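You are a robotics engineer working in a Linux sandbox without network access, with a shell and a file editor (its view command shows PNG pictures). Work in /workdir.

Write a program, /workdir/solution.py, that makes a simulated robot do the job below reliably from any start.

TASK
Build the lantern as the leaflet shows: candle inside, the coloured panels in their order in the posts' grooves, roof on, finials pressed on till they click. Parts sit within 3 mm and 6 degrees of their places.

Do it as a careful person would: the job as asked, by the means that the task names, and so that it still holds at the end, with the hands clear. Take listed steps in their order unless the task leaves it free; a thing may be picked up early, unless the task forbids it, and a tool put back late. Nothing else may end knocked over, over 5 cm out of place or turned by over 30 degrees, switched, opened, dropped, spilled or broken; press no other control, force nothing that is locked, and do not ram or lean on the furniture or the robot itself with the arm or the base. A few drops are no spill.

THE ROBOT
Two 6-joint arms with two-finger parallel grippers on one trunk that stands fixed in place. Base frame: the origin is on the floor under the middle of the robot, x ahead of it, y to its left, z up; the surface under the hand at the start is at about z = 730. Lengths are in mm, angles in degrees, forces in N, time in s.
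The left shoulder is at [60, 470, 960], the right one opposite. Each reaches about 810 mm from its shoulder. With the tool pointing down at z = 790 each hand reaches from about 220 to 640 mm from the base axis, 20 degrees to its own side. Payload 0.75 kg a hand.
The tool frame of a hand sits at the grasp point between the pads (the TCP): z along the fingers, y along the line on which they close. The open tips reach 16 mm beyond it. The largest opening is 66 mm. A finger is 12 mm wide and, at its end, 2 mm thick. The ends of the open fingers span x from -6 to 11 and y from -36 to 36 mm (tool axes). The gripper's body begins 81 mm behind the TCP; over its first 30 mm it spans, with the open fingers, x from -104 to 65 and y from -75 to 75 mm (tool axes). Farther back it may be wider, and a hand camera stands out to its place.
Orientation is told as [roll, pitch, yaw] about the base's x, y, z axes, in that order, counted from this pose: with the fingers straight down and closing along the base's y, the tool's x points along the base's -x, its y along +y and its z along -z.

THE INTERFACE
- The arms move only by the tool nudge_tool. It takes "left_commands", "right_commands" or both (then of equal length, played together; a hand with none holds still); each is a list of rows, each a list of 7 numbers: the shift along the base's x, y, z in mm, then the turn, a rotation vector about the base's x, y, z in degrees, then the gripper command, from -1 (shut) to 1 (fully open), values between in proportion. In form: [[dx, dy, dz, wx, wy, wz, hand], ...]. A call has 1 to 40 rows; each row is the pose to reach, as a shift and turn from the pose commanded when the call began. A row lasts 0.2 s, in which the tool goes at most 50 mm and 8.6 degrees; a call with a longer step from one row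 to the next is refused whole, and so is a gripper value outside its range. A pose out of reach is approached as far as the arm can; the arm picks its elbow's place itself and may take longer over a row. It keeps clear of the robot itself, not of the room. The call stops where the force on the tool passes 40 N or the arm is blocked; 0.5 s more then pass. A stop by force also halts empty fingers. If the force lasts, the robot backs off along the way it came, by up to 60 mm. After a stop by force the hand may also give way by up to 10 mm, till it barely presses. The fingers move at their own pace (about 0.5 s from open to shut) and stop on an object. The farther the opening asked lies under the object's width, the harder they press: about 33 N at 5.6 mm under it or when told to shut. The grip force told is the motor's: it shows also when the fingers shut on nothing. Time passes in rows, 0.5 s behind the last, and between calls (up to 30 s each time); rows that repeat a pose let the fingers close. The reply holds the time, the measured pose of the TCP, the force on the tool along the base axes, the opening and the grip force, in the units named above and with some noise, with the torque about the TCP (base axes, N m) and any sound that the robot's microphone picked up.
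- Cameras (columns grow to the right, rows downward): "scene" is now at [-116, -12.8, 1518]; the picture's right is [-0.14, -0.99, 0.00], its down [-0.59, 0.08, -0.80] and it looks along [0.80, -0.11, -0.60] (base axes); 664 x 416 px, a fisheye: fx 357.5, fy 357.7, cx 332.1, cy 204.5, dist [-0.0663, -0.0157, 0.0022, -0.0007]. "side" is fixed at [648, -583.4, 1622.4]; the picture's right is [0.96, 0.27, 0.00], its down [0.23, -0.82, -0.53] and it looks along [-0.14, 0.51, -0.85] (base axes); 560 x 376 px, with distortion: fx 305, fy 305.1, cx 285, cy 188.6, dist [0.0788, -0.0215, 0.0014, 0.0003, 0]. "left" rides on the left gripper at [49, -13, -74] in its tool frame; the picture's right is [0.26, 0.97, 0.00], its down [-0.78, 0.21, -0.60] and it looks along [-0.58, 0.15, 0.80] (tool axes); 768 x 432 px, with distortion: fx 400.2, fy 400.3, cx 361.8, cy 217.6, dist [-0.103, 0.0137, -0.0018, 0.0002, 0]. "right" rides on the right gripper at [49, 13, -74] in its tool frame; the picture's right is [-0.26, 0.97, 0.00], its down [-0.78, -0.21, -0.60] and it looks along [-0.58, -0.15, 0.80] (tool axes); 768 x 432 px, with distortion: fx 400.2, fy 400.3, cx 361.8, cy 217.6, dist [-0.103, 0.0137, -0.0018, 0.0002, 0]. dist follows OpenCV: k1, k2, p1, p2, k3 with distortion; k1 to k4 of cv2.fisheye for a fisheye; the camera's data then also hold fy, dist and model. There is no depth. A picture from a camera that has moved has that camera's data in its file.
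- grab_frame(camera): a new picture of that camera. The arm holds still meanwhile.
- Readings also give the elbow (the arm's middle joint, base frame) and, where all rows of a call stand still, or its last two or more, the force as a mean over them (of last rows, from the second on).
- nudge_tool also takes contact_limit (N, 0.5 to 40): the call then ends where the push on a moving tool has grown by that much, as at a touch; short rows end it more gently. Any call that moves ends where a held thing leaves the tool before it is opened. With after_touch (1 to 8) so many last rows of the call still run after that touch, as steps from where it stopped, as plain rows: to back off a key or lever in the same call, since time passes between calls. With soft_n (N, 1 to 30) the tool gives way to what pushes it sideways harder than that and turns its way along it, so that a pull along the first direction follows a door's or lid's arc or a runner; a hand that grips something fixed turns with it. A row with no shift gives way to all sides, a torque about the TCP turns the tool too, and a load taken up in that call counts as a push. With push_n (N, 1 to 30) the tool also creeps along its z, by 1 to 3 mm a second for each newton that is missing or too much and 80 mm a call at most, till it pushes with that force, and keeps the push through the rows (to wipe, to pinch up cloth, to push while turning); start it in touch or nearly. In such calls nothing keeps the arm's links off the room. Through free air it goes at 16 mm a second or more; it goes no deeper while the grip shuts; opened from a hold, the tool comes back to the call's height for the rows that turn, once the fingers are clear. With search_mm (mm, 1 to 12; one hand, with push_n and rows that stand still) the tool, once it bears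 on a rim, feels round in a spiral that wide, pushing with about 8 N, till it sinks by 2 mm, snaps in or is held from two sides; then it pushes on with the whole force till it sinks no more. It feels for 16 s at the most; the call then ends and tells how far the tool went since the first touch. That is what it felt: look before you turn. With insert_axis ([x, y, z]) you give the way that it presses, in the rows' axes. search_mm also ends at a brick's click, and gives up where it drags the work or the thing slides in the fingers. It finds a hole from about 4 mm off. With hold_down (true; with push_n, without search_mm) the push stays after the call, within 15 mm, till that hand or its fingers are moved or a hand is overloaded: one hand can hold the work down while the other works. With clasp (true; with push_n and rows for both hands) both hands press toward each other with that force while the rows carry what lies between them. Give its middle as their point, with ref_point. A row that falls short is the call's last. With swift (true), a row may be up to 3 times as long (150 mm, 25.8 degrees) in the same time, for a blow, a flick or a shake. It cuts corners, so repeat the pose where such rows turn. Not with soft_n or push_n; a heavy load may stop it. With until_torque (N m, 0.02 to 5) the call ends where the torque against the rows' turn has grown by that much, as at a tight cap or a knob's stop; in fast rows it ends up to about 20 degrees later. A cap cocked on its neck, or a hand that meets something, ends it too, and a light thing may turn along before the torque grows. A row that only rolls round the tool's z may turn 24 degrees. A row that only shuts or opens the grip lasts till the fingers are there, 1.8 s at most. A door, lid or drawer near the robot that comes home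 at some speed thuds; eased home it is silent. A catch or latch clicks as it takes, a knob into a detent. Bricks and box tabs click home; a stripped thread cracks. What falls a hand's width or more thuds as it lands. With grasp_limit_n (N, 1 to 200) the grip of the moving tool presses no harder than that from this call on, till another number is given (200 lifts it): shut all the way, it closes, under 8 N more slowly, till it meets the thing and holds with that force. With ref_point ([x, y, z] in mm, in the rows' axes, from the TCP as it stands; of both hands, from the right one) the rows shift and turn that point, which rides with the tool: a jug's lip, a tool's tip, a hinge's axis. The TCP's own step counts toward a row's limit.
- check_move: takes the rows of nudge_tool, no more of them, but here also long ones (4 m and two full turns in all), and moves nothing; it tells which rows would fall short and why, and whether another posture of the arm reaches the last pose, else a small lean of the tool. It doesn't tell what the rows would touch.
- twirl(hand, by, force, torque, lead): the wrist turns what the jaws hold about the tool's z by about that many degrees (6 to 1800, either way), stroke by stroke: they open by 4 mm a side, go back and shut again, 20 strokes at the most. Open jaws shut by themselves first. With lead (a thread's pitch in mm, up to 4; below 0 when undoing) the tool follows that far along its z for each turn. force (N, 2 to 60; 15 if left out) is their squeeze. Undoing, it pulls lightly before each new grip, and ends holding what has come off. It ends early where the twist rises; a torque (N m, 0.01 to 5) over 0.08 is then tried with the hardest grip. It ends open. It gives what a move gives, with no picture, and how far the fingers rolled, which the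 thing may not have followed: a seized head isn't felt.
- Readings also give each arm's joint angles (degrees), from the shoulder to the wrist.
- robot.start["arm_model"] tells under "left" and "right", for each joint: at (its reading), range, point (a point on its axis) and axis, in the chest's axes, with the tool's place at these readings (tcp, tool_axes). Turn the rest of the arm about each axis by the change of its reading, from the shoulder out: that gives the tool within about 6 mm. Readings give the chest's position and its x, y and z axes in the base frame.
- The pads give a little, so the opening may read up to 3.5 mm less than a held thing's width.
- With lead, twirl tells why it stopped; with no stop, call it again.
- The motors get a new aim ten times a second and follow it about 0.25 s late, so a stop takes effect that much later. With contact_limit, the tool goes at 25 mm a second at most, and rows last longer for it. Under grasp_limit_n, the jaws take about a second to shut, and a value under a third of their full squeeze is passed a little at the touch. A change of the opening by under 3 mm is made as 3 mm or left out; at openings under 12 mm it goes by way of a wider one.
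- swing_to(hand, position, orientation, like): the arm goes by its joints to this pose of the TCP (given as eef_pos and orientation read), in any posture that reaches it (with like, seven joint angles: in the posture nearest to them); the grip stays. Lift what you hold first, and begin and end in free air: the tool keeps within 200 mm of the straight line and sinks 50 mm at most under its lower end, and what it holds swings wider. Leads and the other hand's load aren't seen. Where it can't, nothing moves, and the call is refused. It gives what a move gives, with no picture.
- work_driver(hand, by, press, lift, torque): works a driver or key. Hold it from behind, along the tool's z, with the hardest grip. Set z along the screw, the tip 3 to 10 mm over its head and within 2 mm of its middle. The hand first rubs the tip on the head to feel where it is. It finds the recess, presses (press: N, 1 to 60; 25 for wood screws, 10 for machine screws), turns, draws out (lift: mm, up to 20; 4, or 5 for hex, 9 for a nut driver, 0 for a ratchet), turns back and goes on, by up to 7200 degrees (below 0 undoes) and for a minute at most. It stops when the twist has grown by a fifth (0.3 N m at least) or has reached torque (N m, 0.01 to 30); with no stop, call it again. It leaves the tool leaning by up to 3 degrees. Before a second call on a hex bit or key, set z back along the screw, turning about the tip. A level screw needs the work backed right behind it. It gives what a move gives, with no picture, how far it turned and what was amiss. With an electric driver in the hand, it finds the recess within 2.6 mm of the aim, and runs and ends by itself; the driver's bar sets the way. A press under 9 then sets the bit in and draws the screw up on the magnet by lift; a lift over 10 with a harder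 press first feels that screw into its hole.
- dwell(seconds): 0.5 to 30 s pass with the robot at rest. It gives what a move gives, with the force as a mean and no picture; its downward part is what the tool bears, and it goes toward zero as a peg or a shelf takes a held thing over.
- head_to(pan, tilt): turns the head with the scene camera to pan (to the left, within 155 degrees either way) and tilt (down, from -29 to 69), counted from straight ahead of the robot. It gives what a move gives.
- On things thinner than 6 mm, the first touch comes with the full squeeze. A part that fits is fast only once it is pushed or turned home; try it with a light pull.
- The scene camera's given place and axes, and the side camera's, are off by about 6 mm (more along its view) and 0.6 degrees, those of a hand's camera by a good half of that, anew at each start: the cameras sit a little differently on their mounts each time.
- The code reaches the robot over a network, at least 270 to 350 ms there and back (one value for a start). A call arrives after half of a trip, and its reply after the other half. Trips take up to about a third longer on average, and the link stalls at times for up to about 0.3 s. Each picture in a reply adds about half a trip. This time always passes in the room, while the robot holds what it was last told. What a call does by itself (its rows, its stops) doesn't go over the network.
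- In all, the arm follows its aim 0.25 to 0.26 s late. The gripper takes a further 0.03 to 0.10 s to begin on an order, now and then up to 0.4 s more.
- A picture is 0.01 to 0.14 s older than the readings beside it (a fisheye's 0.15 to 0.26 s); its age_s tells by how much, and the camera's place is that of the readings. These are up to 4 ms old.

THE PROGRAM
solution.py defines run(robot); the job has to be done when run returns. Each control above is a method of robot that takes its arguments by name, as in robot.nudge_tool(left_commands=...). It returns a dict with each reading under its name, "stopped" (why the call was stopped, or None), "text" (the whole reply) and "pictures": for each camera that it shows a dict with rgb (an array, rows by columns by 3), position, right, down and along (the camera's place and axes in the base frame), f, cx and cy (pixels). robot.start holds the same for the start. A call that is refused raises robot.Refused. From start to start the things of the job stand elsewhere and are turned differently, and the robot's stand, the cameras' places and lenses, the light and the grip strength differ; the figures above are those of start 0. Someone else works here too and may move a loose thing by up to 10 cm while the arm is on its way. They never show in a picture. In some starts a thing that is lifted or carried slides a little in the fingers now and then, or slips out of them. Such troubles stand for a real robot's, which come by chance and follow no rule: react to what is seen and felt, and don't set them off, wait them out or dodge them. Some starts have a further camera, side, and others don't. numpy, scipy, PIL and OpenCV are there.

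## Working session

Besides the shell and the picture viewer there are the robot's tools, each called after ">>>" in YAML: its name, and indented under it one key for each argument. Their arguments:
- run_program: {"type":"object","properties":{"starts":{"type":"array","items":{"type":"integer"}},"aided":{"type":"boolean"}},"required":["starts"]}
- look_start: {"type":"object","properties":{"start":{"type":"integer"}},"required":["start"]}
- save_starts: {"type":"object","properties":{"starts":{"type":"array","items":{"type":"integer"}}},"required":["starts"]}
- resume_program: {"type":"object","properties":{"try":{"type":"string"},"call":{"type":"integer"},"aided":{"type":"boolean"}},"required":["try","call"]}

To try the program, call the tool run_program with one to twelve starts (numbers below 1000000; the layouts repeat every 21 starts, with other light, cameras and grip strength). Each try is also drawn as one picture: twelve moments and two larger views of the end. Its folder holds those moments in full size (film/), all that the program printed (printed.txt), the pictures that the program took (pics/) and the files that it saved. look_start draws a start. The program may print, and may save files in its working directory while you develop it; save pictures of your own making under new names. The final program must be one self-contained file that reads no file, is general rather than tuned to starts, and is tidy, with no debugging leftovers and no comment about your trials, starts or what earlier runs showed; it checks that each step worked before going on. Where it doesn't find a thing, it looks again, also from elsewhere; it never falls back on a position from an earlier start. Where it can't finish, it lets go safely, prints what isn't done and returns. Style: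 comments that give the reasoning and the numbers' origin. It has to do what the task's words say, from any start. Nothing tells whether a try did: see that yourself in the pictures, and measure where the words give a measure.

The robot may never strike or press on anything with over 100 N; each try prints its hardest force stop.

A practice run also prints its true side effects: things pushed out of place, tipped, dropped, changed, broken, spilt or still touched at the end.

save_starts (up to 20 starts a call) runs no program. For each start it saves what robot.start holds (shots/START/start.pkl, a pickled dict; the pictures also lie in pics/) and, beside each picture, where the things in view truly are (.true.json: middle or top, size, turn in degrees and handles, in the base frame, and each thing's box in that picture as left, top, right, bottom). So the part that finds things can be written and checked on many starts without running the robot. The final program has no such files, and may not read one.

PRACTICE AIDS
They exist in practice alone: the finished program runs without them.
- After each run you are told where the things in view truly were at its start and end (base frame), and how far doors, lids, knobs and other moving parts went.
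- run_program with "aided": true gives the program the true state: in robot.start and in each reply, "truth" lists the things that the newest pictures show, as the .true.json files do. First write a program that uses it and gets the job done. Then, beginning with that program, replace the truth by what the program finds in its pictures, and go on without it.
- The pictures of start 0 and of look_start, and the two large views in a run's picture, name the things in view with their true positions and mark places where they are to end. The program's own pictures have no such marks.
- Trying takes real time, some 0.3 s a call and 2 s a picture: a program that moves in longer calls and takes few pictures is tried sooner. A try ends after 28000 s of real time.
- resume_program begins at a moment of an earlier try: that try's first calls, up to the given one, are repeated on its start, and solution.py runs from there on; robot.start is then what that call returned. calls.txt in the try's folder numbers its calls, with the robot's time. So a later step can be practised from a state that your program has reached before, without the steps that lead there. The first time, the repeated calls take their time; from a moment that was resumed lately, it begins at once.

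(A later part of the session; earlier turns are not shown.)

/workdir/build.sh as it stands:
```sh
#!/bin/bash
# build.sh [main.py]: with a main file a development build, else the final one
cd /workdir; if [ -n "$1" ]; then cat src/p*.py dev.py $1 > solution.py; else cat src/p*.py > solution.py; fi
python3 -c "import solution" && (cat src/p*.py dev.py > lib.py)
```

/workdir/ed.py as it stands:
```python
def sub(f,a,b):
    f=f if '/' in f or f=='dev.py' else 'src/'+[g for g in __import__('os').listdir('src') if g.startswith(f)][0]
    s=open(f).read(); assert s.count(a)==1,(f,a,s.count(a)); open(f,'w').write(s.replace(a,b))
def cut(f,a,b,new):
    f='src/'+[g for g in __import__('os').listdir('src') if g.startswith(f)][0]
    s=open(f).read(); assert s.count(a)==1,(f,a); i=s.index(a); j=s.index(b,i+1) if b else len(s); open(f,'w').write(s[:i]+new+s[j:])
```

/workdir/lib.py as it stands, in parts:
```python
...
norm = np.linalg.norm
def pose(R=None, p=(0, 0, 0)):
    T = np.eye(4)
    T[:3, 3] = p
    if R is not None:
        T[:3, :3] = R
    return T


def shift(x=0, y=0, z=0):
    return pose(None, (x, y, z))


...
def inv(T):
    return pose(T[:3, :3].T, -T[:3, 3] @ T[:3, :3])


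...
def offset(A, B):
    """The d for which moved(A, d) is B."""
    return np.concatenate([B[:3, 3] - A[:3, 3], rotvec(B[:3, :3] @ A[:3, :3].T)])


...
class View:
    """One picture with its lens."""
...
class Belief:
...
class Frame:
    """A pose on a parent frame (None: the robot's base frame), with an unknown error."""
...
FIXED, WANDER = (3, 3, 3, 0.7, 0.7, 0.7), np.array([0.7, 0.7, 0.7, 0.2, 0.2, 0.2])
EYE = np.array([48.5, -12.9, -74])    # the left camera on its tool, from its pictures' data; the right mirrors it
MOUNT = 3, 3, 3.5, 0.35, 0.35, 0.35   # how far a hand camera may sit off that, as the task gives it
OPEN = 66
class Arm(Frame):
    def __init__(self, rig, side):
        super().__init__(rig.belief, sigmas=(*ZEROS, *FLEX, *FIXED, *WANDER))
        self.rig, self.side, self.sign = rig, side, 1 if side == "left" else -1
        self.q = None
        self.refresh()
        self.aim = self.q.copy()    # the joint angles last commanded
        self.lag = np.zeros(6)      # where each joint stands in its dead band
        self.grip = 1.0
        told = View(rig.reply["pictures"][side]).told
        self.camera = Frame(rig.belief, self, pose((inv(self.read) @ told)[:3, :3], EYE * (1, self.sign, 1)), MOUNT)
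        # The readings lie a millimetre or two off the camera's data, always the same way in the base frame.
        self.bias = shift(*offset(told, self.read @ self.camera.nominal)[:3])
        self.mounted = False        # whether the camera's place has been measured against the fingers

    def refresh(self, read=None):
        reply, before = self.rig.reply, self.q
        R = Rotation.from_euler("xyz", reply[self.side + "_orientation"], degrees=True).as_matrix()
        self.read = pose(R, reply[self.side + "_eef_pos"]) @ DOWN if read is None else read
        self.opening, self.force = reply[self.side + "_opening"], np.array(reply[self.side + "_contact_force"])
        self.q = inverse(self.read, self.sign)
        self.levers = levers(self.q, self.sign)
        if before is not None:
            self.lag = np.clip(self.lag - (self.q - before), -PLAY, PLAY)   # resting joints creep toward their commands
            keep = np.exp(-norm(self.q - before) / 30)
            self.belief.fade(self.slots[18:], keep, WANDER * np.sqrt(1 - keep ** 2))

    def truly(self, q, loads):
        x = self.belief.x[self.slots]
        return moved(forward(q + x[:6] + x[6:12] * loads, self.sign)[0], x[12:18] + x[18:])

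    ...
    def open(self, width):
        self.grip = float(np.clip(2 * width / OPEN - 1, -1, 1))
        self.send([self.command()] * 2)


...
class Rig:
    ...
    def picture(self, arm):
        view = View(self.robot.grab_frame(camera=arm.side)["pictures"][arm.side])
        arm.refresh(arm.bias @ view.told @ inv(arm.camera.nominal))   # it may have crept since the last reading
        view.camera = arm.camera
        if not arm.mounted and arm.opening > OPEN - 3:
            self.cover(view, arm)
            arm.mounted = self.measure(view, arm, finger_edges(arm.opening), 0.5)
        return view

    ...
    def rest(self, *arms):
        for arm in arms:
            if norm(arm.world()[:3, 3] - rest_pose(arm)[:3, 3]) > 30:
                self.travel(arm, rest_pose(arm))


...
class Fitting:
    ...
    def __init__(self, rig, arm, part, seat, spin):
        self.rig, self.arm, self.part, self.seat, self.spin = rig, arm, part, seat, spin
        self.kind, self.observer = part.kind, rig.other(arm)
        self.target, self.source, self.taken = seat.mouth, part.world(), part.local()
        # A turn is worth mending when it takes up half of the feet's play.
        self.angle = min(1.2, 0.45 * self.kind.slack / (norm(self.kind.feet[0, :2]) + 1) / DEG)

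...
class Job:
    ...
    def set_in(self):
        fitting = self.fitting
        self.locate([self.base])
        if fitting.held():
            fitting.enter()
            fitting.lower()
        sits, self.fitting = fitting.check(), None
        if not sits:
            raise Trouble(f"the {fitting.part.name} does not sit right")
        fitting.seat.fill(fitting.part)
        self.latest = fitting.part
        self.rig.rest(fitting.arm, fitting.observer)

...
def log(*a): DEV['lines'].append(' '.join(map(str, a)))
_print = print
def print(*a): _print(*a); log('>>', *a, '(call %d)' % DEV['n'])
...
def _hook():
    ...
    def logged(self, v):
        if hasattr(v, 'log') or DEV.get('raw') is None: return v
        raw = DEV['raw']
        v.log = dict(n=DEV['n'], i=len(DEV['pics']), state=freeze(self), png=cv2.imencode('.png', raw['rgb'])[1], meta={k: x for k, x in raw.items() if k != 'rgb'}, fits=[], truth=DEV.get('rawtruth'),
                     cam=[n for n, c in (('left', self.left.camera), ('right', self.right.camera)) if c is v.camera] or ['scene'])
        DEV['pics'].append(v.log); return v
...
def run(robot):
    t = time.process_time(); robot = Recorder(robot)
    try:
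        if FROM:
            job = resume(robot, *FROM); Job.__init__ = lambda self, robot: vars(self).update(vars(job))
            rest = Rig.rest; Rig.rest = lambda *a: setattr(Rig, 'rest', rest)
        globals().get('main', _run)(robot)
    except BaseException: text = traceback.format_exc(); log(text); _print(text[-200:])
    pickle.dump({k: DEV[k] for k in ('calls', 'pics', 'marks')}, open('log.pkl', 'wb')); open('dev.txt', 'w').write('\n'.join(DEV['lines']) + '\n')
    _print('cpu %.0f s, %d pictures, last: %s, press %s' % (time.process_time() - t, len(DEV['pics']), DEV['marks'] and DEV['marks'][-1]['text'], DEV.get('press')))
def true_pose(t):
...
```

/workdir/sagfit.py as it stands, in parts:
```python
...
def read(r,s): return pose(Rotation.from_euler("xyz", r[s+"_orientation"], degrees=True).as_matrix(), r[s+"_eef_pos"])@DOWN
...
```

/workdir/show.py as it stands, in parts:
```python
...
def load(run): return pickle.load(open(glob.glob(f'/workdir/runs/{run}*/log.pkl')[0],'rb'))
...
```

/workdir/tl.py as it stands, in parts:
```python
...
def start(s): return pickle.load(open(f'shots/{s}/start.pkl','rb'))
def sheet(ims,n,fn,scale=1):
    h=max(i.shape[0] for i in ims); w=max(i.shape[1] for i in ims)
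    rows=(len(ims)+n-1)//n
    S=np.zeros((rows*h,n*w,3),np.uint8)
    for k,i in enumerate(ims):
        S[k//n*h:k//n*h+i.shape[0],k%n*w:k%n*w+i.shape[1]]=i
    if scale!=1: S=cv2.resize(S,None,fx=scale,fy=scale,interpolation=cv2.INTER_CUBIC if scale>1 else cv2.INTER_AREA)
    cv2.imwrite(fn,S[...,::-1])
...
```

```bash
cd /workdir && awk '/== call/{p=($3>=290 && $3<=400)} p' runs/052_start235/dev.txt | grep -v "pic .*True" | cut -c1-130 | head -110
```

```text
== call 293 t 550: take post
  plan post [594. 191. 753.] -> [360. -56. 752.] left lean 15 pads [ 0.  0. 80.] yaws -90 1 0.1s
  grip 16.9 33.2 call 311
   steer off [234.8 245.7  15.   -0.2   0.8 -90.5] h 15.0 a 339.8 F [-12.7   5.3  -1.4] call 312
   steer off [235.  245.4  28.6  -0.3   1.  -90.6] h 28.6 a 339.7 F [-11.7   5.8  -2.4] call 313
   steer off [236.1 245.1  38.1  -0.2   0.7 -90.6] h 38.1 a 340.2 F [-13.6   5.7  -1.3] call 314
== call 314 t 579: set_in post
   watch off [-2.6  0.7 29.9 -0.3  0.1 -0.1] h 29.9 a 2.7 F [-3.4  7.1 -0.3] call 316
   look off [-2.6  0.5 29.4  0.1  0.  -0.9] h 29.4 a 2.6 F [-3.4  7.1 -0.3] call 318
   look off [-0.2 -1.8 19.  -0.4 -0.1 -0.2] h 19.0 a 1.8 F [  5.6 -15.8  -0.8] call 325
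   watch off [-0.  -1.2 20.5 -0.5 -0.1 -0.2] h 20.5 a 1.3 F [  5.1 -10.   -1. ] call 326
   look off [ 0.3 -1.7 21.  -0.5 -0.5 -0.1] h 21.0 a 1.9 F [  5.1 -10.   -1. ] call 328
   steer off [ 0.5  0.6 18.2 -0.3 -0.3 -0.3] h 18.2 a 0.8 F [  6.5 -15.4  -0.7] call 329
   steer off [-0.2 -0.6 18.2 -0.4 -0.4 -0.3] h 18.2 a 0.7 F [  6.4 -13.   -0.1] call 330
   steer off [-0.3 -0.7 18.4 -0.4 -0.4 -0.3] h 18.4 a 0.8 F [ 3.9 -9.  -1.3] call 331
   steer off [ 0.9 -0.3 17.5 -0.5 -0.4 -0.4] h 17.5 a 1.1 F [  6.2 -14.8  -0.6] call 332
   steer off [ 0.1  1.2 14.  -0.3 -0.3 -0.4] h 14.0 a 1.1 F [  8.  -14.6   0.4] call 333
   steer off [-0.5  0.8 14.1 -0.4 -0.3 -0.4] h 14.1 a 0.9 F [-1.5  3.7 -2.4] call 334
   steer off [ 0.9 -1.  16.3 -0.7 -0.5 -0.4] h 16.3 a 1.5 F [-2.3  5.4 -2.4] call 335
   steer off [ 0.9 -0.7 15.9 -0.6 -0.5 -0.4] h 15.9 a 1.3 F [  5.7 -13.2   0.2] call 336
   steer off [ 0.2 -0.9 16.2 -0.6 -0.5 -0.4] h 16.2 a 1.1 F [ 2.8 -3.9 -2. ] call 337
   steer off [-0.2 -0.4 16.4 -0.5 -0.4 -0.4] h 16.4 a 0.5 F [ 1.9 -5.8 -3.2] call 338
   steer off [ 0.9  0.2 16.6 -0.5 -0.4 -0.3] h 16.6 a 1.0 F [  5.4 -10.4  -1.5] call 339
   steer off [ 0.6 -0.1 16.7 -0.6 -0.4 -0.3] h 16.7 a 0.8 F [  5.5 -12.1  -0.1] call 340
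   steer off [ 0.1  0.4 14.3 -0.5 -0.4 -0.4] h 14.3 a 0.4 F [  7.  -13.2   0.7] call 341
   steer off [-0.2  0.4 11.3 -0.6 -0.4 -0.4] h 11.4 a 0.3 F [  7.  -13.1   0.2] call 342
   steer off [-0.   0.5  7.1 -0.7 -0.5 -0.5] h 7.1 a 0.4 F [  6.5 -12.9  -1.5] call 343
   rub off [-0.   0.5  7.1 -0.7 -0.5 -0.5] h 7.1 a 0.4 F [  6.5 -12.9  -1.5] call 343
   look off [-0.5  0.2  7.2 -1.1 -0.3 -0.3] h 7.2 a 0.5 F [  6.5 -12.9  -1.5] call 345
   peck off [-0.5  0.2  7.2 -1.1 -0.3 -0.3] h 7.2 a 0.5 F [  6.5 -12.9  -1.5] call 345
   steer off [ 1.2 -2.  13.5 -0.5 -0.5  0.1] h 13.5 a 2.5 F [-5.3 13.8  2.2] call 346
   look off [ 1.3 -2.4 13.5 -0.5 -0.7  0.1] h 13.5 a 2.9 F [-5.3 13.8  2.2] call 348
   steer off [ 1.8 -2.5 13.3 -0.3 -1.  -0.1] h 13.3 a 3.3 F [  4.3 -10.4  10.3] call 349
   look off [ 1.4 -2.7 13.6 -0.3 -1.1  0. ] h 13.6 a 3.2 F [  4.3 -10.4  10.3] call 351
   steer off [ 1.3 -2.4 13.5 -0.4 -1.3 -0.1] h 13.5 a 3.0 F [  6.6 -12.1   9.8] call 352
   look off [ 1.6 -2.8 13.7 -0.4 -1.3  0. ] h 13.7 a 3.5 F [  6.6 -12.1   9.8] call 354
>> Trouble: the post sticks (call 354)
== call 354 t 634: set_in post
   steer off [-2.1  0.6 17.4  0.4 -0.7  0.5] h 17.4 a 2.0 F [-5.8 11.7 -1.1] call 355
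   steer off [-1.2 -1.8 19.2  0.1 -0.8  0.2] h 19.2 a 2.1 F [-5.9 13.4 -1. ] call 356
   steer off [ 1.  -1.2 19.9  0.1 -0.8  0.2] h 19.9 a 1.7 F [-6.7 13.9 -1.6] call 357
   steer off [ 1.1 -1.6 19.3  0.1 -0.8  0.3] h 19.3 a 2.0 F [-7.3 14.  -0.7] call 358
   steer off [ 0.4 -2.8 20.2  0.2 -0.8  0.3] h 20.2 a 2.9 F [-6.7 13.8 -1.2] call 359
== call 359 t 641: set_in post
   watch off [-0.6  0.3 37.4 -0.5 -0.1 -0.1] h 37.4 a 0.6 F [-1.9  5.5  0.7] call 362
   look off [-0.5 -0.6 37.2 -1.  -0.2 -0.3] h 37.2 a 0.9 F [-1.9  5.5  0.7] call 364
   look off [ 0.7 -3.4 23.6 -0.3 -0.2  0.3] h 23.6 a 3.6 F [ 2.7 -4.7 -0.3] call 368
   watch off [ 0.4 -3.5 23.7 -0.3 -0.2  0.2] h 23.7 a 3.6 F [ 0.8 -2.5 -0.7] call 369
   look off [ 0.8 -3.6 24.  -0.3 -0.5  0.3] h 24.0 a 3.7 F [ 0.8 -2.5 -0.7] call 371
   steer off [-1.2  1.1 12.4  0.1 -0.3 -0.4] h 12.4 a 1.6 F [  6.9 -14.6   0. ] call 372
   steer off [-0.5  1.  12.2  0.  -0.3 -0.3] h 12.2 a 1.1 F [ 1.3 -4.4 -1.3] call 373
   steer off [ 1.7  1.6 14.9 -0.1 -0.2  0.1] h 14.9 a 2.4 F [-5.9 13.1 -1. ] call 374
   steer off [-0.1  0.5 14.9 -0.1 -0.2 -0. ] h 14.9 a 0.5 F [-6.1 14.  -1.1] call 375
   steer off [-0.4 -0.5 15.6 -0.1 -0.2  0. ] h 15.6 a 0.6 F [-6.7 12.4 -0.4] call 376
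   steer off [-0.8  1.  14.   0.2 -0.1  0.1] h 14.0 a 1.3 F [ 2.4 -7.   1.1] call 377
   steer off [-0.3  0.8 14.4  0.1 -0.1  0.1] h 14.4 a 0.8 F [-6.6 13.1 -1.3] call 378
   steer off [-0.4  0.3 14.9  0.2 -0.1  0.2] h 14.9 a 0.5 F [-6.4 13.7 -1.1] call 379
   steer off [ 0.9 -0.6 16.4  0.1 -0.1  0.1] h 16.4 a 1.0 F [-6.4 12.6 -0.3] call 380
   steer off [ 1.  -1.6 15.6 -0.2  0.1  0.2] h 15.6 a 1.9 F [ 1.1 -2.3 -1.6] call 381
   steer off [-0.1  0.7 12.   0.2  0.3  0.4] h 12.0 a 0.8 F [  8.9 -15.5  -0.2] call 382
   steer off [-0.2  0.6 12.2  0.1  0.3  0.4] h 12.2 a 0.7 F [ 4.  -6.1 -1.5] call 383
   steer off [-0.3  0.2 10.2 -0.   0.3  0.5] h 10.2 a 0.4 F [  7.4 -13.2  -0.8] call 384
   steer off [ 0.3  0.3  6.  -0.1  0.3  0.4] h 6.0 a 0.4 F [  6.  -13.4  -2. ] call 385
   rub off [ 0.3  0.3  6.  -0.1  0.3  0.4] h 6.0 a 0.4 F [  6.  -13.4  -2. ] call 385
   look off [ 0.5  0.3  5.9 -0.5  0.1  0.5] h 5.9 a 0.5 F [  6.  -13.4  -2. ] call 387
   peck off [ 0.5  0.3  5.9 -0.5  0.1  0.5] h 5.9 a 0.5 F [  6.  -13.4  -2. ] call 387
   steer off [-0.1  1.   0.7 -0.5  0.1  0.5] h 0.7 a 0.9 F [  7.3 -15.5  -0.5] call 388
   steer off [ 0.2  0.6  0.7 -0.7 -0.1  0.5] h 0.7 a 0.5 F [ 4.8 -9.9  1.9] call 389
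  RESULT post [0.8 0.1 1.4]
== call 396 t 703: take blue panel
  plan blue panel [ 533. -283.  734.] -> [309.  43. 752.] right lean 20 pads [  0.   0. 105.] yaws 84 1 0.0s
  grip 2.9 33.1 call 406
   steer off [ 219.5 -327.9   -7.2   -1.8   -1.3   85.8] h -7.0 a 455.1 F [ 5.9  1.8 -3.2] call 407
   steer off [ 219.9 -326.7    0.6   -1.6   -1.    85.4] h 0.9 a 454.2 F [-1.1  0.  -5.1] call 408
   steer off [ 220.7 -326.4   11.8   -1.8   -1.5   85.9] h 11.9 a 454.6 F [ 0.1  1.  -3.2] call 409
   steer off [ 221.3 -327.2   16.3   -1.7   -1.6   86. ] h 16.3 a 455.6 F [-0.2  0.2 -4.5] call 410
```

```bash
cd /workdir && cat q.py; python3 q.py 052_start235 339 349 left | cut -c1-220; python3 q.py 052_start235 368 376 left | cut -c1-220
```

```text
import sys,pickle,glob,numpy as np
np.set_printoptions(suppress=True,linewidth=200,precision=1)
L=pickle.load(open(glob.glob(f'runs/{sys.argv[1]}*/log.pkl')[0],'rb'))
a,b=int(sys.argv[2]),int(sys.argv[3]); side=sys.argv[4]
for c in L['calls']:
    if a<=c['n']<=b and side+'_eef_pos' in c['r']:
        r=c['r']; k=c['kw']; rows=k.get(side+'_commands')
        tr=[t for t in r.get('truth') or [] if 'base' in t['name']]
        print(c['n'],c['name'],(len(rows),np.array(rows[0]),np.array(rows[-1])) if rows else list(k)[:1],np.array(r[side+'_eef_pos']),np.array(r[side+'_orientation']),np.array(r[side+'_contact_force']),r[side+'_opening'],[(t['centre'],t['yaw']) for t in tr])
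339 nudge_tool (1, array([ 0.3,  0.2, -1.5,  0. ,  0. ,  0. , -1. ]), array([ 0.3,  0.2, -1.5,  0. ,  0. ,  0. , -1. ])) [358.  -51.3 856.9] [ -2.6 -13.6   3.8] [  5.4 -10.4  -1.5] 16.9 [([308.0, -5.0, 741.0], -89.0)]
340 nudge_tool (1, array([-2.5, -1.1, -1.4,  0. ,  0. ,  0. , -1. ]), array([-2.5, -1.1, -1.4,  0. ,  0. ,  0. , -1. ])) [357.7 -51.5 857. ] [ -2.7 -13.6   3.8] [  5.5 -12.1  -0.1] 16.9 [([308.0, -5.0, 741.0], -89.0)]
341 nudge_tool (1, array([-0.6,  0.1, -2.6,  0. ,  0. ,  0. , -1. ]), array([-0.6,  0.1, -2.6,  0. ,  0. ,  0. , -1. ])) [357.2 -51.1 854.6] [ -2.6 -13.6   3.7] [  7.  -13.2   0.7] 16.9 [([308.0, -5.0, 741.0], -89.0)]
342 nudge_tool (1, array([-0.3,  0.1, -4.1,  0. ,  0. ,  0. , -1. ]), array([-0.3,  0.1, -4.1,  0. ,  0. ,  0. , -1. ])) [356.9 -50.9 851.6] [ -2.7 -13.6   3.7] [  7.  -13.1   0.2] 16.9 [([308.0, -5.0, 741.0], -89.0)]
343 nudge_tool (1, array([-0.1,  0.1, -4.5,  0. ,  0. ,  0. , -1. ]), array([-0.1,  0.1, -4.5,  0. ,  0. ,  0. , -1. ])) [356.9 -50.6 847.3] [ -2.8 -13.7   3.7] [  6.5 -12.9  -1.5] 16.9 [([308.0, -5.0, 741.0], -89.0)]
346 nudge_tool (3, array([ 0.1, -0.1, -4.9,  0.7,  0.2,  0. , -1. ]), array([  0.3,  -0.4, -14.8,   2.2,   0.7,   0.1,  -1. ])) [358.2 -53.8 853.5] [ -2.3 -14.    3.9] [-5.3 13.8  2.2] 16.9 [([308.0, -5.0, 741.0], -89.0)
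349 nudge_tool (1, array([-2.5,  0.7,  0.1,  0. ,  0. ,  0. , -1. ]), array([-2.5,  0.7,  0.1,  0. ,  0. ,  0. , -1. ])) [357.8 -54.3 853.5] [ -2.2 -14.3   3.7] [  4.3 -10.4  10.3] 16.9 [([308.0, -5.0, 741.0], -89.0)]
369 nudge_tool ['right_commands'] [357.9 -55.5 864. ] [ -1.8 -13.5   3.7] [ 0.8 -2.5 -0.7] 16.9 [([308.0, -5.0, 741.0], -89.0)]
372 nudge_tool (2, array([ 0.6,  2.4, -1.9,  0. ,  0. ,  0. , -1. ]), array([ 1.2,  4.8, -3.9,  0. ,  0. ,  0. , -1. ])) [356.1 -51.4 852.5] [ -1.4 -13.4   3.1] [  6.9 -14.6   0. ] 16.9 [([308.0, -5.0, 741.0], -89.0)]
373 nudge_tool (1, array([ 1.2, -1. , -3.9,  0. ,  0. ,  0. , -1. ]), array([ 1.2, -1. , -3.9,  0. ,  0. ,  0. , -1. ])) [356.8 -51.4 852.3] [ -1.5 -13.4   3.2] [ 1.3 -4.4 -1.3] 16.9 [([308.0, -5.0, 741.0], -89.0)]
374 nudge_tool (3, array([-0.1,  0.6, -4.2,  0.5,  0.3,  0.1, -1. ]), array([ -0.3,   1.9, -12.7,   1.4,   1. ,   0.2,  -1. ])) [359.2 -50.6 855. ] [ -1.6 -13.3   3.6] [-5.9 13.1 -1. ] 16.9 [([308.0, -5.0, 741.0], -89.0)
375 nudge_tool (2, array([-2.1, -1.6,  0.3,  0. ,  0. ,  0. , -1. ]), array([-4.1, -3.1,  0.6,  0. ,  0. ,  0. , -1. ])) [357.4 -51.7 855. ] [ -1.6 -13.3   3.5] [-6.1 14.  -1.1] 16.9 [([308.0, -5.0, 741.0], -89.0)]
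376 nudge_tool (1, array([ 0. , -0.6,  0.6,  0. ,  0. ,  0. , -1. ]), array([ 0. , -0.6,  0.6,  0. ,  0. ,  0. , -1. ])) [357.1 -52.8 855.7] [ -1.6 -13.3   3.5] [-6.7 12.4 -0.4] 16.9 [([308.0, -5.0, 741.0], -89.0)]
```

```bash
cd /workdir && python3 - <<'E'
import glob,cv2,numpy as np
from tl import sheet
I=[]
for s in 233,234,239,240,241,242:
    F=sorted(glob.glob(f'runs/052_start{s}/pics/*.png'),key=lambda f:int(f.split('/')[-1].split('_')[0]))
    im=cv2.imread(F[-1])[::-1,::-1,::-1]; im=cv2.resize((255*(im/255.)**.7).astype(np.uint8),None,fx=.6,fy=.6,interpolation=cv2.INTER_AREA)
    cv2.putText(im,f"{s} {F[-1].split('/')[-1]}",(4,14),0,.5,(0,255,255)); I.append(im)
sheet(I,3,'v/a.png')
E
ls runs/052_start233 runs/052_start240; ls -la runs/052_start235/log.pkl
```

```text
runs/052_start233:
pics
printed.txt
solution.py

runs/052_start240:
pics
printed.txt
solution.py
-rw-r--r-- 1 agent agent 129644114 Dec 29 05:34 runs/052_start235/log.pkl
```

View /workdir/v/a.png

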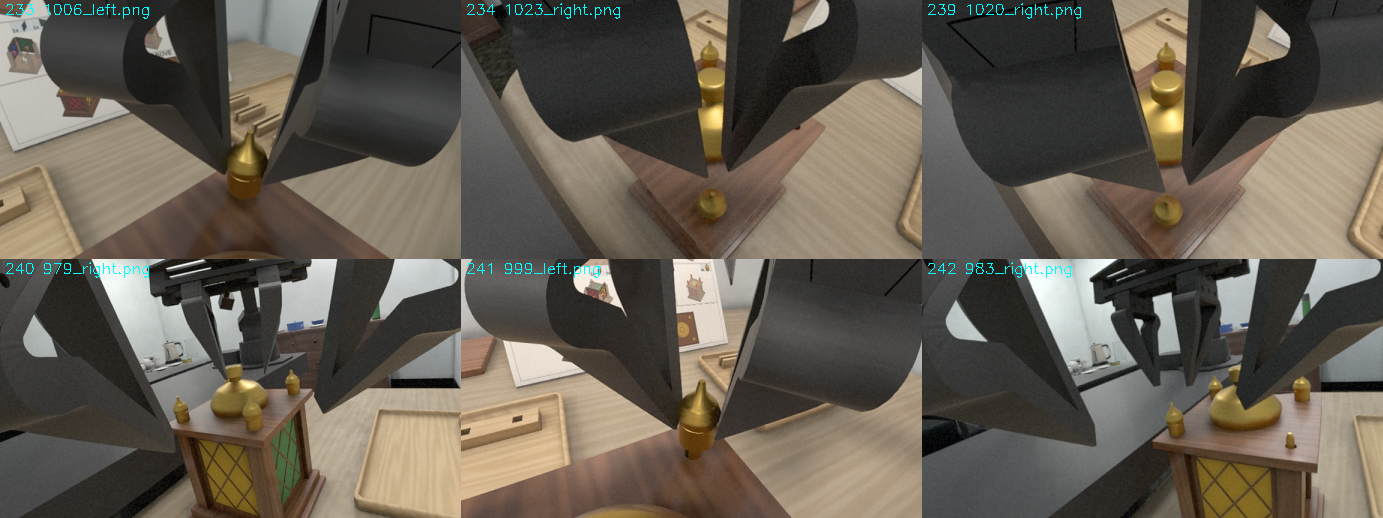

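```bash
cd /workdir && python3 - <<'E'
from ed import *
sub('p4',"EYE = np.array([48.5, -12.9, -74])    # the left camera on its tool, from its pictures' data; the right mirrors it\n","")
sub('p4',"MOUNT = 3, 3, 3.5, 0.35, 0.35, 0.35   # how far a hand camera may sit off that, as the task gives it",
         "MOUNT = 3.2, 3.2, 3.7, 0.35, 0.35, 0.35   # how far a hand camera may sit off its data, as the task gives it")
cut('p4','        told = View(rig.reply["pictures"][side]).told\n','    def refresh(self',
'''        told = View(rig.reply["pictures"][side]).told
        self.camera = Frame(rig.belief, self, inv(self.read) @ told, MOUNT)
        self.mounted = False        # whether the camera's place has been measured against the fingers
        self.equations = 0.3 * np.eye(7)[3:6]   # for catch_up; the bias is about three times the creep
        self.catch_up(told)

''')
sub('p4','''    def truly(self, q, loads):''','''    def catch_up(self, told):
        """The arm creeps after a reading, and the camera's data in a picture tell where to.

        They differ from the readings by the camera's place on the tool, and by a bias of a millimetre
        or two that keeps its direction in the base frame. Both are fitted to all pictures so far."""
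        news = np.column_stack([self.read[:3, :3], np.eye(3), told[:3, 3] - self.read[:3, 3]])
        self.equations = np.vstack([self.equations, news])
        eye, bias = np.linalg.lstsq(self.equations[:, :6], self.equations[:, 6], rcond=None)[0].reshape(2, 3)
        self.refresh(shift(*-bias) @ told @ inv(pose(self.camera.nominal[:3, :3], eye)))

    def truly(self, q, loads):''')
sub('p5',"        arm.refresh(arm.bias @ view.told @ inv(arm.camera.nominal))   # it may have crept since the last reading\n","        arm.catch_up(view.told)\n")
sub('p8',"        self.rig.rest(fitting.arm, fitting.observer)","        self.rig.rest(fitting.observer, fitting.arm)   # the hand that came last may be in the other's way")
sub('p6','''        # A turn is worth mending when it takes up half of the feet's play.
        self.angle = min(1.2,''','''        # Turning makes the hand jump by millimetres, so a turn is only mended when it takes up half of the play.
        self.angle = min(2,''')
sub('dev.py',"cv2.imencode('.png', raw['rgb'])[1]","cv2.imencode('.jpg', raw['rgb'], [cv2.IMWRITE_JPEG_QUALITY, 88])[1]")
sub('dev.py',"_print('cpu %.0f s, %d pictures, last: %s, press %s' % (time.process_time() - t,","_print('%d MB, cpu %.0f s, %d pictures, last: %s, press %s' % (__import__('resource').getrusage(0).ru_maxrss // 1024, time.process_time() - t,")
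E
./build.sh x0.py; awk 'length>120' src/p*.py
cat > t_eye.py <<'E'
from lib import *
import glob,types
for run in '052_start236','052_start244','052_start235','049_start220':
    L=pickle.load(open(f'runs/{run}/log.pkl','rb')); C={c['n']:c for c in L['calls']}
    for side in 'left','right':
        P=[p for p in L['pics'] if p['cam']==[side]]; arm=None; D=[]
        for p in P:
            n=p['n']
            while side+'_eef_pos' not in C[n]['r']: n-=1
            reply=dict(C[n]['r'],pictures={side:dict(p['meta'],rgb=np.zeros((432,768,3),np.uint8))})
            if arm is None: rig=types.SimpleNamespace(reply=reply,belief=Belief()); arm=Arm(rig,side)
            rig.reply=reply; arm.refresh(); a=arm.read; arm.catch_up(View(reply['pictures'][side]).told); D.append(offset(a,arm.read))
        D=np.array(D); print(run,side,'jump rms',D.std(0).round(2),'max %.1f'%norm(D[:,:3],axis=1).max(),'first',norm(D[:8,:3],axis=1).round(1))
E
python3 t_eye.py; grep -n "lru_cache\|functools.cache" src/*.py
```

```text
052_start236 left jump rms [0.27 0.32 0.37 0.07 0.09 0.05] max 2.1 first [0.  0.2 1.  0.9 0.5 0.4 0.3 0.5]
052_start236 right jump rms [0.32 0.33 0.55 0.06 0.14 0.08] max 3.5 first [0.  0.5 0.4 0.9 0.8 0.9 0.4 0.8]
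052_start244 left jump rms [0.26 0.35 0.42 0.07 0.07 0.07] max 2.0 first [0.  0.3 0.5 1.1 0.3 1.1 0.5 0.1]
052_start244 right jump rms [0.39 0.35 0.55 0.06 0.06 0.07] max 4.0 first [0.  0.5 1.1 1.1 0.3 0.9 0.7 0.5]
052_start235 left jump rms [0.31 0.34 0.31 0.06 0.06 0.07] max 1.6 first [0.  0.2 0.7 0.7 0.7 0.6 0.6 0.6]
052_start235 right jump rms [0.31 0.31 0.31 0.12 0.13 0.09] max 1.3 first [0.  0.2 0.5 0.9 0.5 0.8 0.4 0.5]
049_start220 left jump rms [0.26 0.32 0.35 0.07 0.07 0.05] max 1.5 first [0.  0.6 0.6 0.9 0.5 0.7 0.4 0.6]
049_start220 right jump rms [0.24 0.33 0.36 0.06 0.06 0.07] max 1.2 first [0.  0.6 0.3 0.6 0.8 0.5 0.4 0.6]
src/p2_shapes.py:221:@functools.cache
src/p6_skills.py:115:        tight = functools.cache(lambda: crowding(rooms[arm], source @ grasp))
```

>>> save_starts:
  starts: [500,501,502,503,504,505,506,507,508,509,510,511,512,513,514,515,516,517,518,519]

```text
shots/500: start.pkl, pics/000_scene.true.json, pics/000_right.true.json, pics/000_left.true.json, pics/000_side.true.json
shots/501: start.pkl, pics/000_scene.true.json, pics/000_right.true.json, pics/000_left.true.json, pics/000_side.true.json
shots/502: start.pkl, pics/000_scene.true.json, pics/000_right.true.json, pics/000_left.true.json, pics/000_side.true.json
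shots/503: start.pkl, pics/000_scene.true.json, pics/000_right.true.json, pics/000_left.true.json, pics/000_side.true.json
shots/504: start.pkl, pics/000_scene.true.json, pics/000_right.true.json, pics/000_left.true.json, pics/000_side.true.json
shots/505: start.pkl, pics/000_scene.true.json, pics/000_right.true.json, pics/000_left.true.json, pics/000_side.true.json
shots/506: start.pkl, pics/000_scene.true.json, pics/000_right.true.json, pics/000_left.true.json, pics/000_side.true.json
shots/507: start.pkl, pics/000_scene.true.json, pics/000_right.true.json, pics/000_left.true.json, pics/000_side.true.json
shots/508: start.pkl, pics/000_scene.true.json, pics/000_right.true.json, pics/000_left.true.json, pics/000_side.true.json
shots/509: start.pkl, pics/000_scene.true.json, pics/000_right.true.json, pics/000_left.true.json, pics/000_side.true.json
shots/510: start.pkl, pics/000_scene.true.json, pics/000_right.true.json, pics/000_left.true.json, pics/000_side.true.json
shots/511: start.pkl, pics/000_scene.true.json, pics/000_right.true.json, pics/000_left.true.json, pics/000_side.true.json
shots/512: start.pkl, pics/000_scene.true.json, pics/000_right.true.json, pics/000_left.true.json, pics/000_side.true.json
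shots/513: start.pkl, pics/000_scene.true.json, pics/000_right.true.json, pics/000_left.true.json, pics/000_side.true.json
shots/514: start.pkl, pics/000_scene.true.json, pics/000_right.true.json, pics/000_left.true.json, pics/000_side.true.json
shots/515: start.pkl, pics/000_scene.true.json, pics/000_right.true.json, pics/000_left.true.json, pics/000_side.true.json
shots/516: start.pkl, pics/000_scene.true.json, pics/000_right.true.json, pics/000_left.true.json, pics/000_side.true.json
shots/517: start.pkl, pics/000_scene.true.json, pics/000_right.true.json, pics/000_left.true.json, pics/000_side.true.json
shots/518: start.pkl, pics/000_scene.true.json, pics/000_right.true.json, pics/000_left.true.json, pics/000_side.true.json
shots/519: start.pkl, pics/000_scene.true.json, pics/000_right.true.json, pics/000_left.true.json, pics/000_side.true.json
```

>>> save_starts:
  starts: [520,521,522,523,524,525,526,527,528,529,530,531,532,533,534,535,536,537,538,539]

```text
shots/520: start.pkl, pics/000_scene.true.json, pics/000_right.true.json, pics/000_left.true.json, pics/000_side.true.json
shots/521: start.pkl, pics/000_scene.true.json, pics/000_right.true.json, pics/000_left.true.json, pics/000_side.true.json
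shots/522: start.pkl, pics/000_scene.true.json, pics/000_right.true.json, pics/000_left.true.json, pics/000_side.true.json
shots/523: start.pkl, pics/000_scene.true.json, pics/000_right.true.json, pics/000_left.true.json, pics/000_side.true.json
shots/524: start.pkl, pics/000_scene.true.json, pics/000_right.true.json, pics/000_left.true.json, pics/000_side.true.json
shots/525: start.pkl, pics/000_scene.true.json, pics/000_right.true.json, pics/000_left.true.json, pics/000_side.true.json
shots/526: start.pkl, pics/000_scene.true.json, pics/000_right.true.json, pics/000_left.true.json, pics/000_side.true.json
shots/527: start.pkl, pics/000_scene.true.json, pics/000_right.true.json, pics/000_left.true.json, pics/000_side.true.json
shots/528: start.pkl, pics/000_scene.true.json, pics/000_right.true.json, pics/000_left.true.json, pics/000_side.true.json
shots/529: start.pkl, pics/000_scene.true.json, pics/000_right.true.json, pics/000_left.true.json, pics/000_side.true.json
shots/530: start.pkl, pics/000_scene.true.json, pics/000_right.true.json, pics/000_left.true.json, pics/000_side.true.json
shots/531: start.pkl, pics/000_scene.true.json, pics/000_right.true.json, pics/000_left.true.json, pics/000_side.true.json
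shots/532: start.pkl, pics/000_scene.true.json, pics/000_right.true.json, pics/000_left.true.json, pics/000_side.true.json
shots/533: start.pkl, pics/000_scene.true.json, pics/000_right.true.json, pics/000_left.true.json, pics/000_side.true.json
shots/534: start.pkl, pics/000_scene.true.json, pics/000_right.true.json, pics/000_left.true.json, pics/000_side.true.json
shots/535: start.pkl, pics/000_scene.true.json, pics/000_right.true.json, pics/000_left.true.json, pics/000_side.true.json
shots/536: start.pkl, pics/000_scene.true.json, pics/000_right.true.json, pics/000_left.true.json, pics/000_side.true.json
shots/537: start.pkl, pics/000_scene.true.json, pics/000_right.true.json, pics/000_left.true.json, pics/000_side.true.json
shots/538: start.pkl, pics/000_scene.true.json, pics/000_right.true.json, pics/000_left.true.json, pics/000_side.true.json
shots/539: start.pkl, pics/000_scene.true.json, pics/000_right.true.json, pics/000_left.true.json, pics/000_side.true.json
```

>>> save_starts:
  starts: [540,541,542,543,544,545,546,547,548,549,550,551,552,553,554,555,556,557,558,559]

```text
shots/540: start.pkl, pics/000_scene.true.json, pics/000_right.true.json, pics/000_left.true.json, pics/000_side.true.json
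shots/541: start.pkl, pics/000_scene.true.json, pics/000_right.true.json, pics/000_left.true.json, pics/000_side.true.json
shots/542: start.pkl, pics/000_scene.true.json, pics/000_right.true.json, pics/000_left.true.json, pics/000_side.true.json
shots/543: start.pkl, pics/000_scene.true.json, pics/000_right.true.json, pics/000_left.true.json, pics/000_side.true.json
shots/544: start.pkl, pics/000_scene.true.json, pics/000_right.true.json, pics/000_left.true.json, pics/000_side.true.json
shots/545: start.pkl, pics/000_scene.true.json, pics/000_right.true.json, pics/000_left.true.json, pics/000_side.true.json
shots/546: start.pkl, pics/000_scene.true.json, pics/000_right.true.json, pics/000_left.true.json, pics/000_side.true.json
shots/547: start.pkl, pics/000_scene.true.json, pics/000_right.true.json, pics/000_left.true.json, pics/000_side.true.json
shots/548: start.pkl, pics/000_scene.true.json, pics/000_right.true.json, pics/000_left.true.json, pics/000_side.true.json
shots/549: start.pkl, pics/000_scene.true.json, pics/000_right.true.json, pics/000_left.true.json, pics/000_side.true.json
shots/550: start.pkl, pics/000_scene.true.json, pics/000_right.true.json, pics/000_left.true.json, pics/000_side.true.json
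shots/551: start.pkl, pics/000_scene.true.json, pics/000_right.true.json, pics/000_left.true.json, pics/000_side.true.json
shots/552: start.pkl, pics/000_scene.true.json, pics/000_right.true.json, pics/000_left.true.json, pics/000_side.true.json
shots/553: start.pkl, pics/000_scene.true.json, pics/000_right.true.json, pics/000_left.true.json, pics/000_side.true.json
shots/554: start.pkl, pics/000_scene.true.json, pics/000_right.true.json, pics/000_left.true.json, pics/000_side.true.json
shots/555: start.pkl, pics/000_scene.true.json, pics/000_right.true.json, pics/000_left.true.json, pics/000_side.true.json
shots/556: start.pkl, pics/000_scene.true.json, pics/000_right.true.json, pics/000_left.true.json, pics/000_side.true.json
shots/557: start.pkl, pics/000_scene.true.json, pics/000_right.true.json, pics/000_left.true.json, pics/000_side.true.json
shots/558: start.pkl, pics/000_scene.true.json, pics/000_right.true.json, pics/000_left.true.json, pics/000_side.true.json
shots/559: start.pkl, pics/000_scene.true.json, pics/000_right.true.json, pics/000_left.true.json, pics/000_side.true.json
```

```bash
cd /workdir && python3 - <<'E'
import pickle,glob,json,numpy as np,cv2,collections
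from scipy.spatial.transform import Rotation
from tl import sheet
np.set_printoptions(suppress=True,precision=1,linewidth=200)
DOWN=np.diag([-1,1,-1.]); ref={}; V=collections.defaultdict(list); I=[]
S=sorted(int(d.split('/')[1]) for d in glob.glob('shots/*') if d.split('/')[1].isdigit())
for s in S:
    r=pickle.load(open(f'shots/{s}/start.pkl','rb')); out=[]; odd=False
    for side,sg in ('left',1),('right',-1):
        R=Rotation.from_euler('xyz',r[side+'_orientation'],degrees=True).as_matrix()@DOWN; m=r['pictures'][side]
        e=R.T@(np.array(m['position'])-r[side+'_eef_pos'])-np.array([48.5,-12.9*sg,-74]); Q=R.T@np.array([m['right'],m['down'],m['along']]).T
        ref.setdefault(side,Q); a=Rotation.from_matrix(ref[side].T@Q).as_rotvec(degrees=True)
        odd|=np.linalg.norm(e)>2.2 or np.linalg.norm(a)>.4
        out.append(f"{e.round(1)} {a.round(1)}")
        V[side+' pos'].append(r[side+'_eef_pos']); V[side+' ori'].append(r[side+'_orientation']); V[side+' open'].append([r[side+'_opening']])
    for c,m in r['pictures'].items():
        V[c+' lens'].append([m['f'],m['cx'],m['cy'],100*m['dist'][0],*m['rgb'].shape[:2]]); V[c+' light'].append([m['rgb'].mean(), (m['rgb'].max(2)>250).mean()*100])
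    V['chest'].append(r['chest position']); V['head'].append(r['head pan, tilt'])
    if odd: print(s,' | '.join(out))
for k,v in V.items(): v=np.array(v,float); print(k,len(v),v.min(0),v.max(0), [S[i] for i in (v[:,0].argmin(),v[:,0].argmax())] if len(v)==len(S) else '')
E
```

```text
15 [ 1.6 -0.4 -0.4] [0.1 0.2 0. ] | [-2.8 -0.2  2.3] [ 0.1  0.1 -0.1]
522 [-0.3 -0.7  0. ] [0.  0.  0.1] | [-1.   0.1  2.5] [ 0.1 -0.1  0. ]
539 [-1.4 -0.2 -0.4] [0.1 0.  0.1] | [2.5 0.8 1.5] [0.1 0.  0. ]
left pos 100 [262.2  91.8 945.7] [ 457.7  720.  1076.4] [506, 504]
left ori 100 [-1.4  0.2 -0.2] [0.8 1.8 0.1] [26, 12]
left open 100 [65.9] [66.1] [1, 9]
right pos 100 [ 262.1 -227.9  967.3] [ 425.8  -88.1 1074.3] [523, 24]
right ori 100 [-0.7  0.2  0. ] [-0.3  0.6  0.2] [2, 503]
right open 100 [65.9] [66.1] [1, 9]
scene lens 100 [357.5 332.1 204.5  -6.6 416.  664. ] [357.5 332.1 204.5  -6.6 416.  664. ] [0, 0]
scene light 100 [56.7  0. ] [115.8   0. ] [6, 556]
right lens 100 [400.2 361.8 217.6 -10.3 432.  768. ] [400.2 361.8 217.6 -10.3 432.  768. ] [0, 0]
right light 100 [62.2  0. ] [90.6  0. ] [545, 29]
left lens 100 [400.2 361.8 217.6 -10.3 432.  768. ] [400.2 361.8 217.6 -10.3 432.  768. ] [0, 0]
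left light 100 [51.5  0. ] [92.9  0.3] [544, 25]
side lens 100 [305.  285.  188.6   7.9 376.  560. ] [496.7 285.  188.6   7.9 376.  560. ] [0, 1]
side light 100 [65.9  0. ] [101.7   0.2] [7, 524]
chest 100 [ -0.2  -0.2 959.8] [  0.3   0.4 960.3] [13, 36]
head 100 [-28.7  27.2] [17.6 68.8] [523, 37]
```

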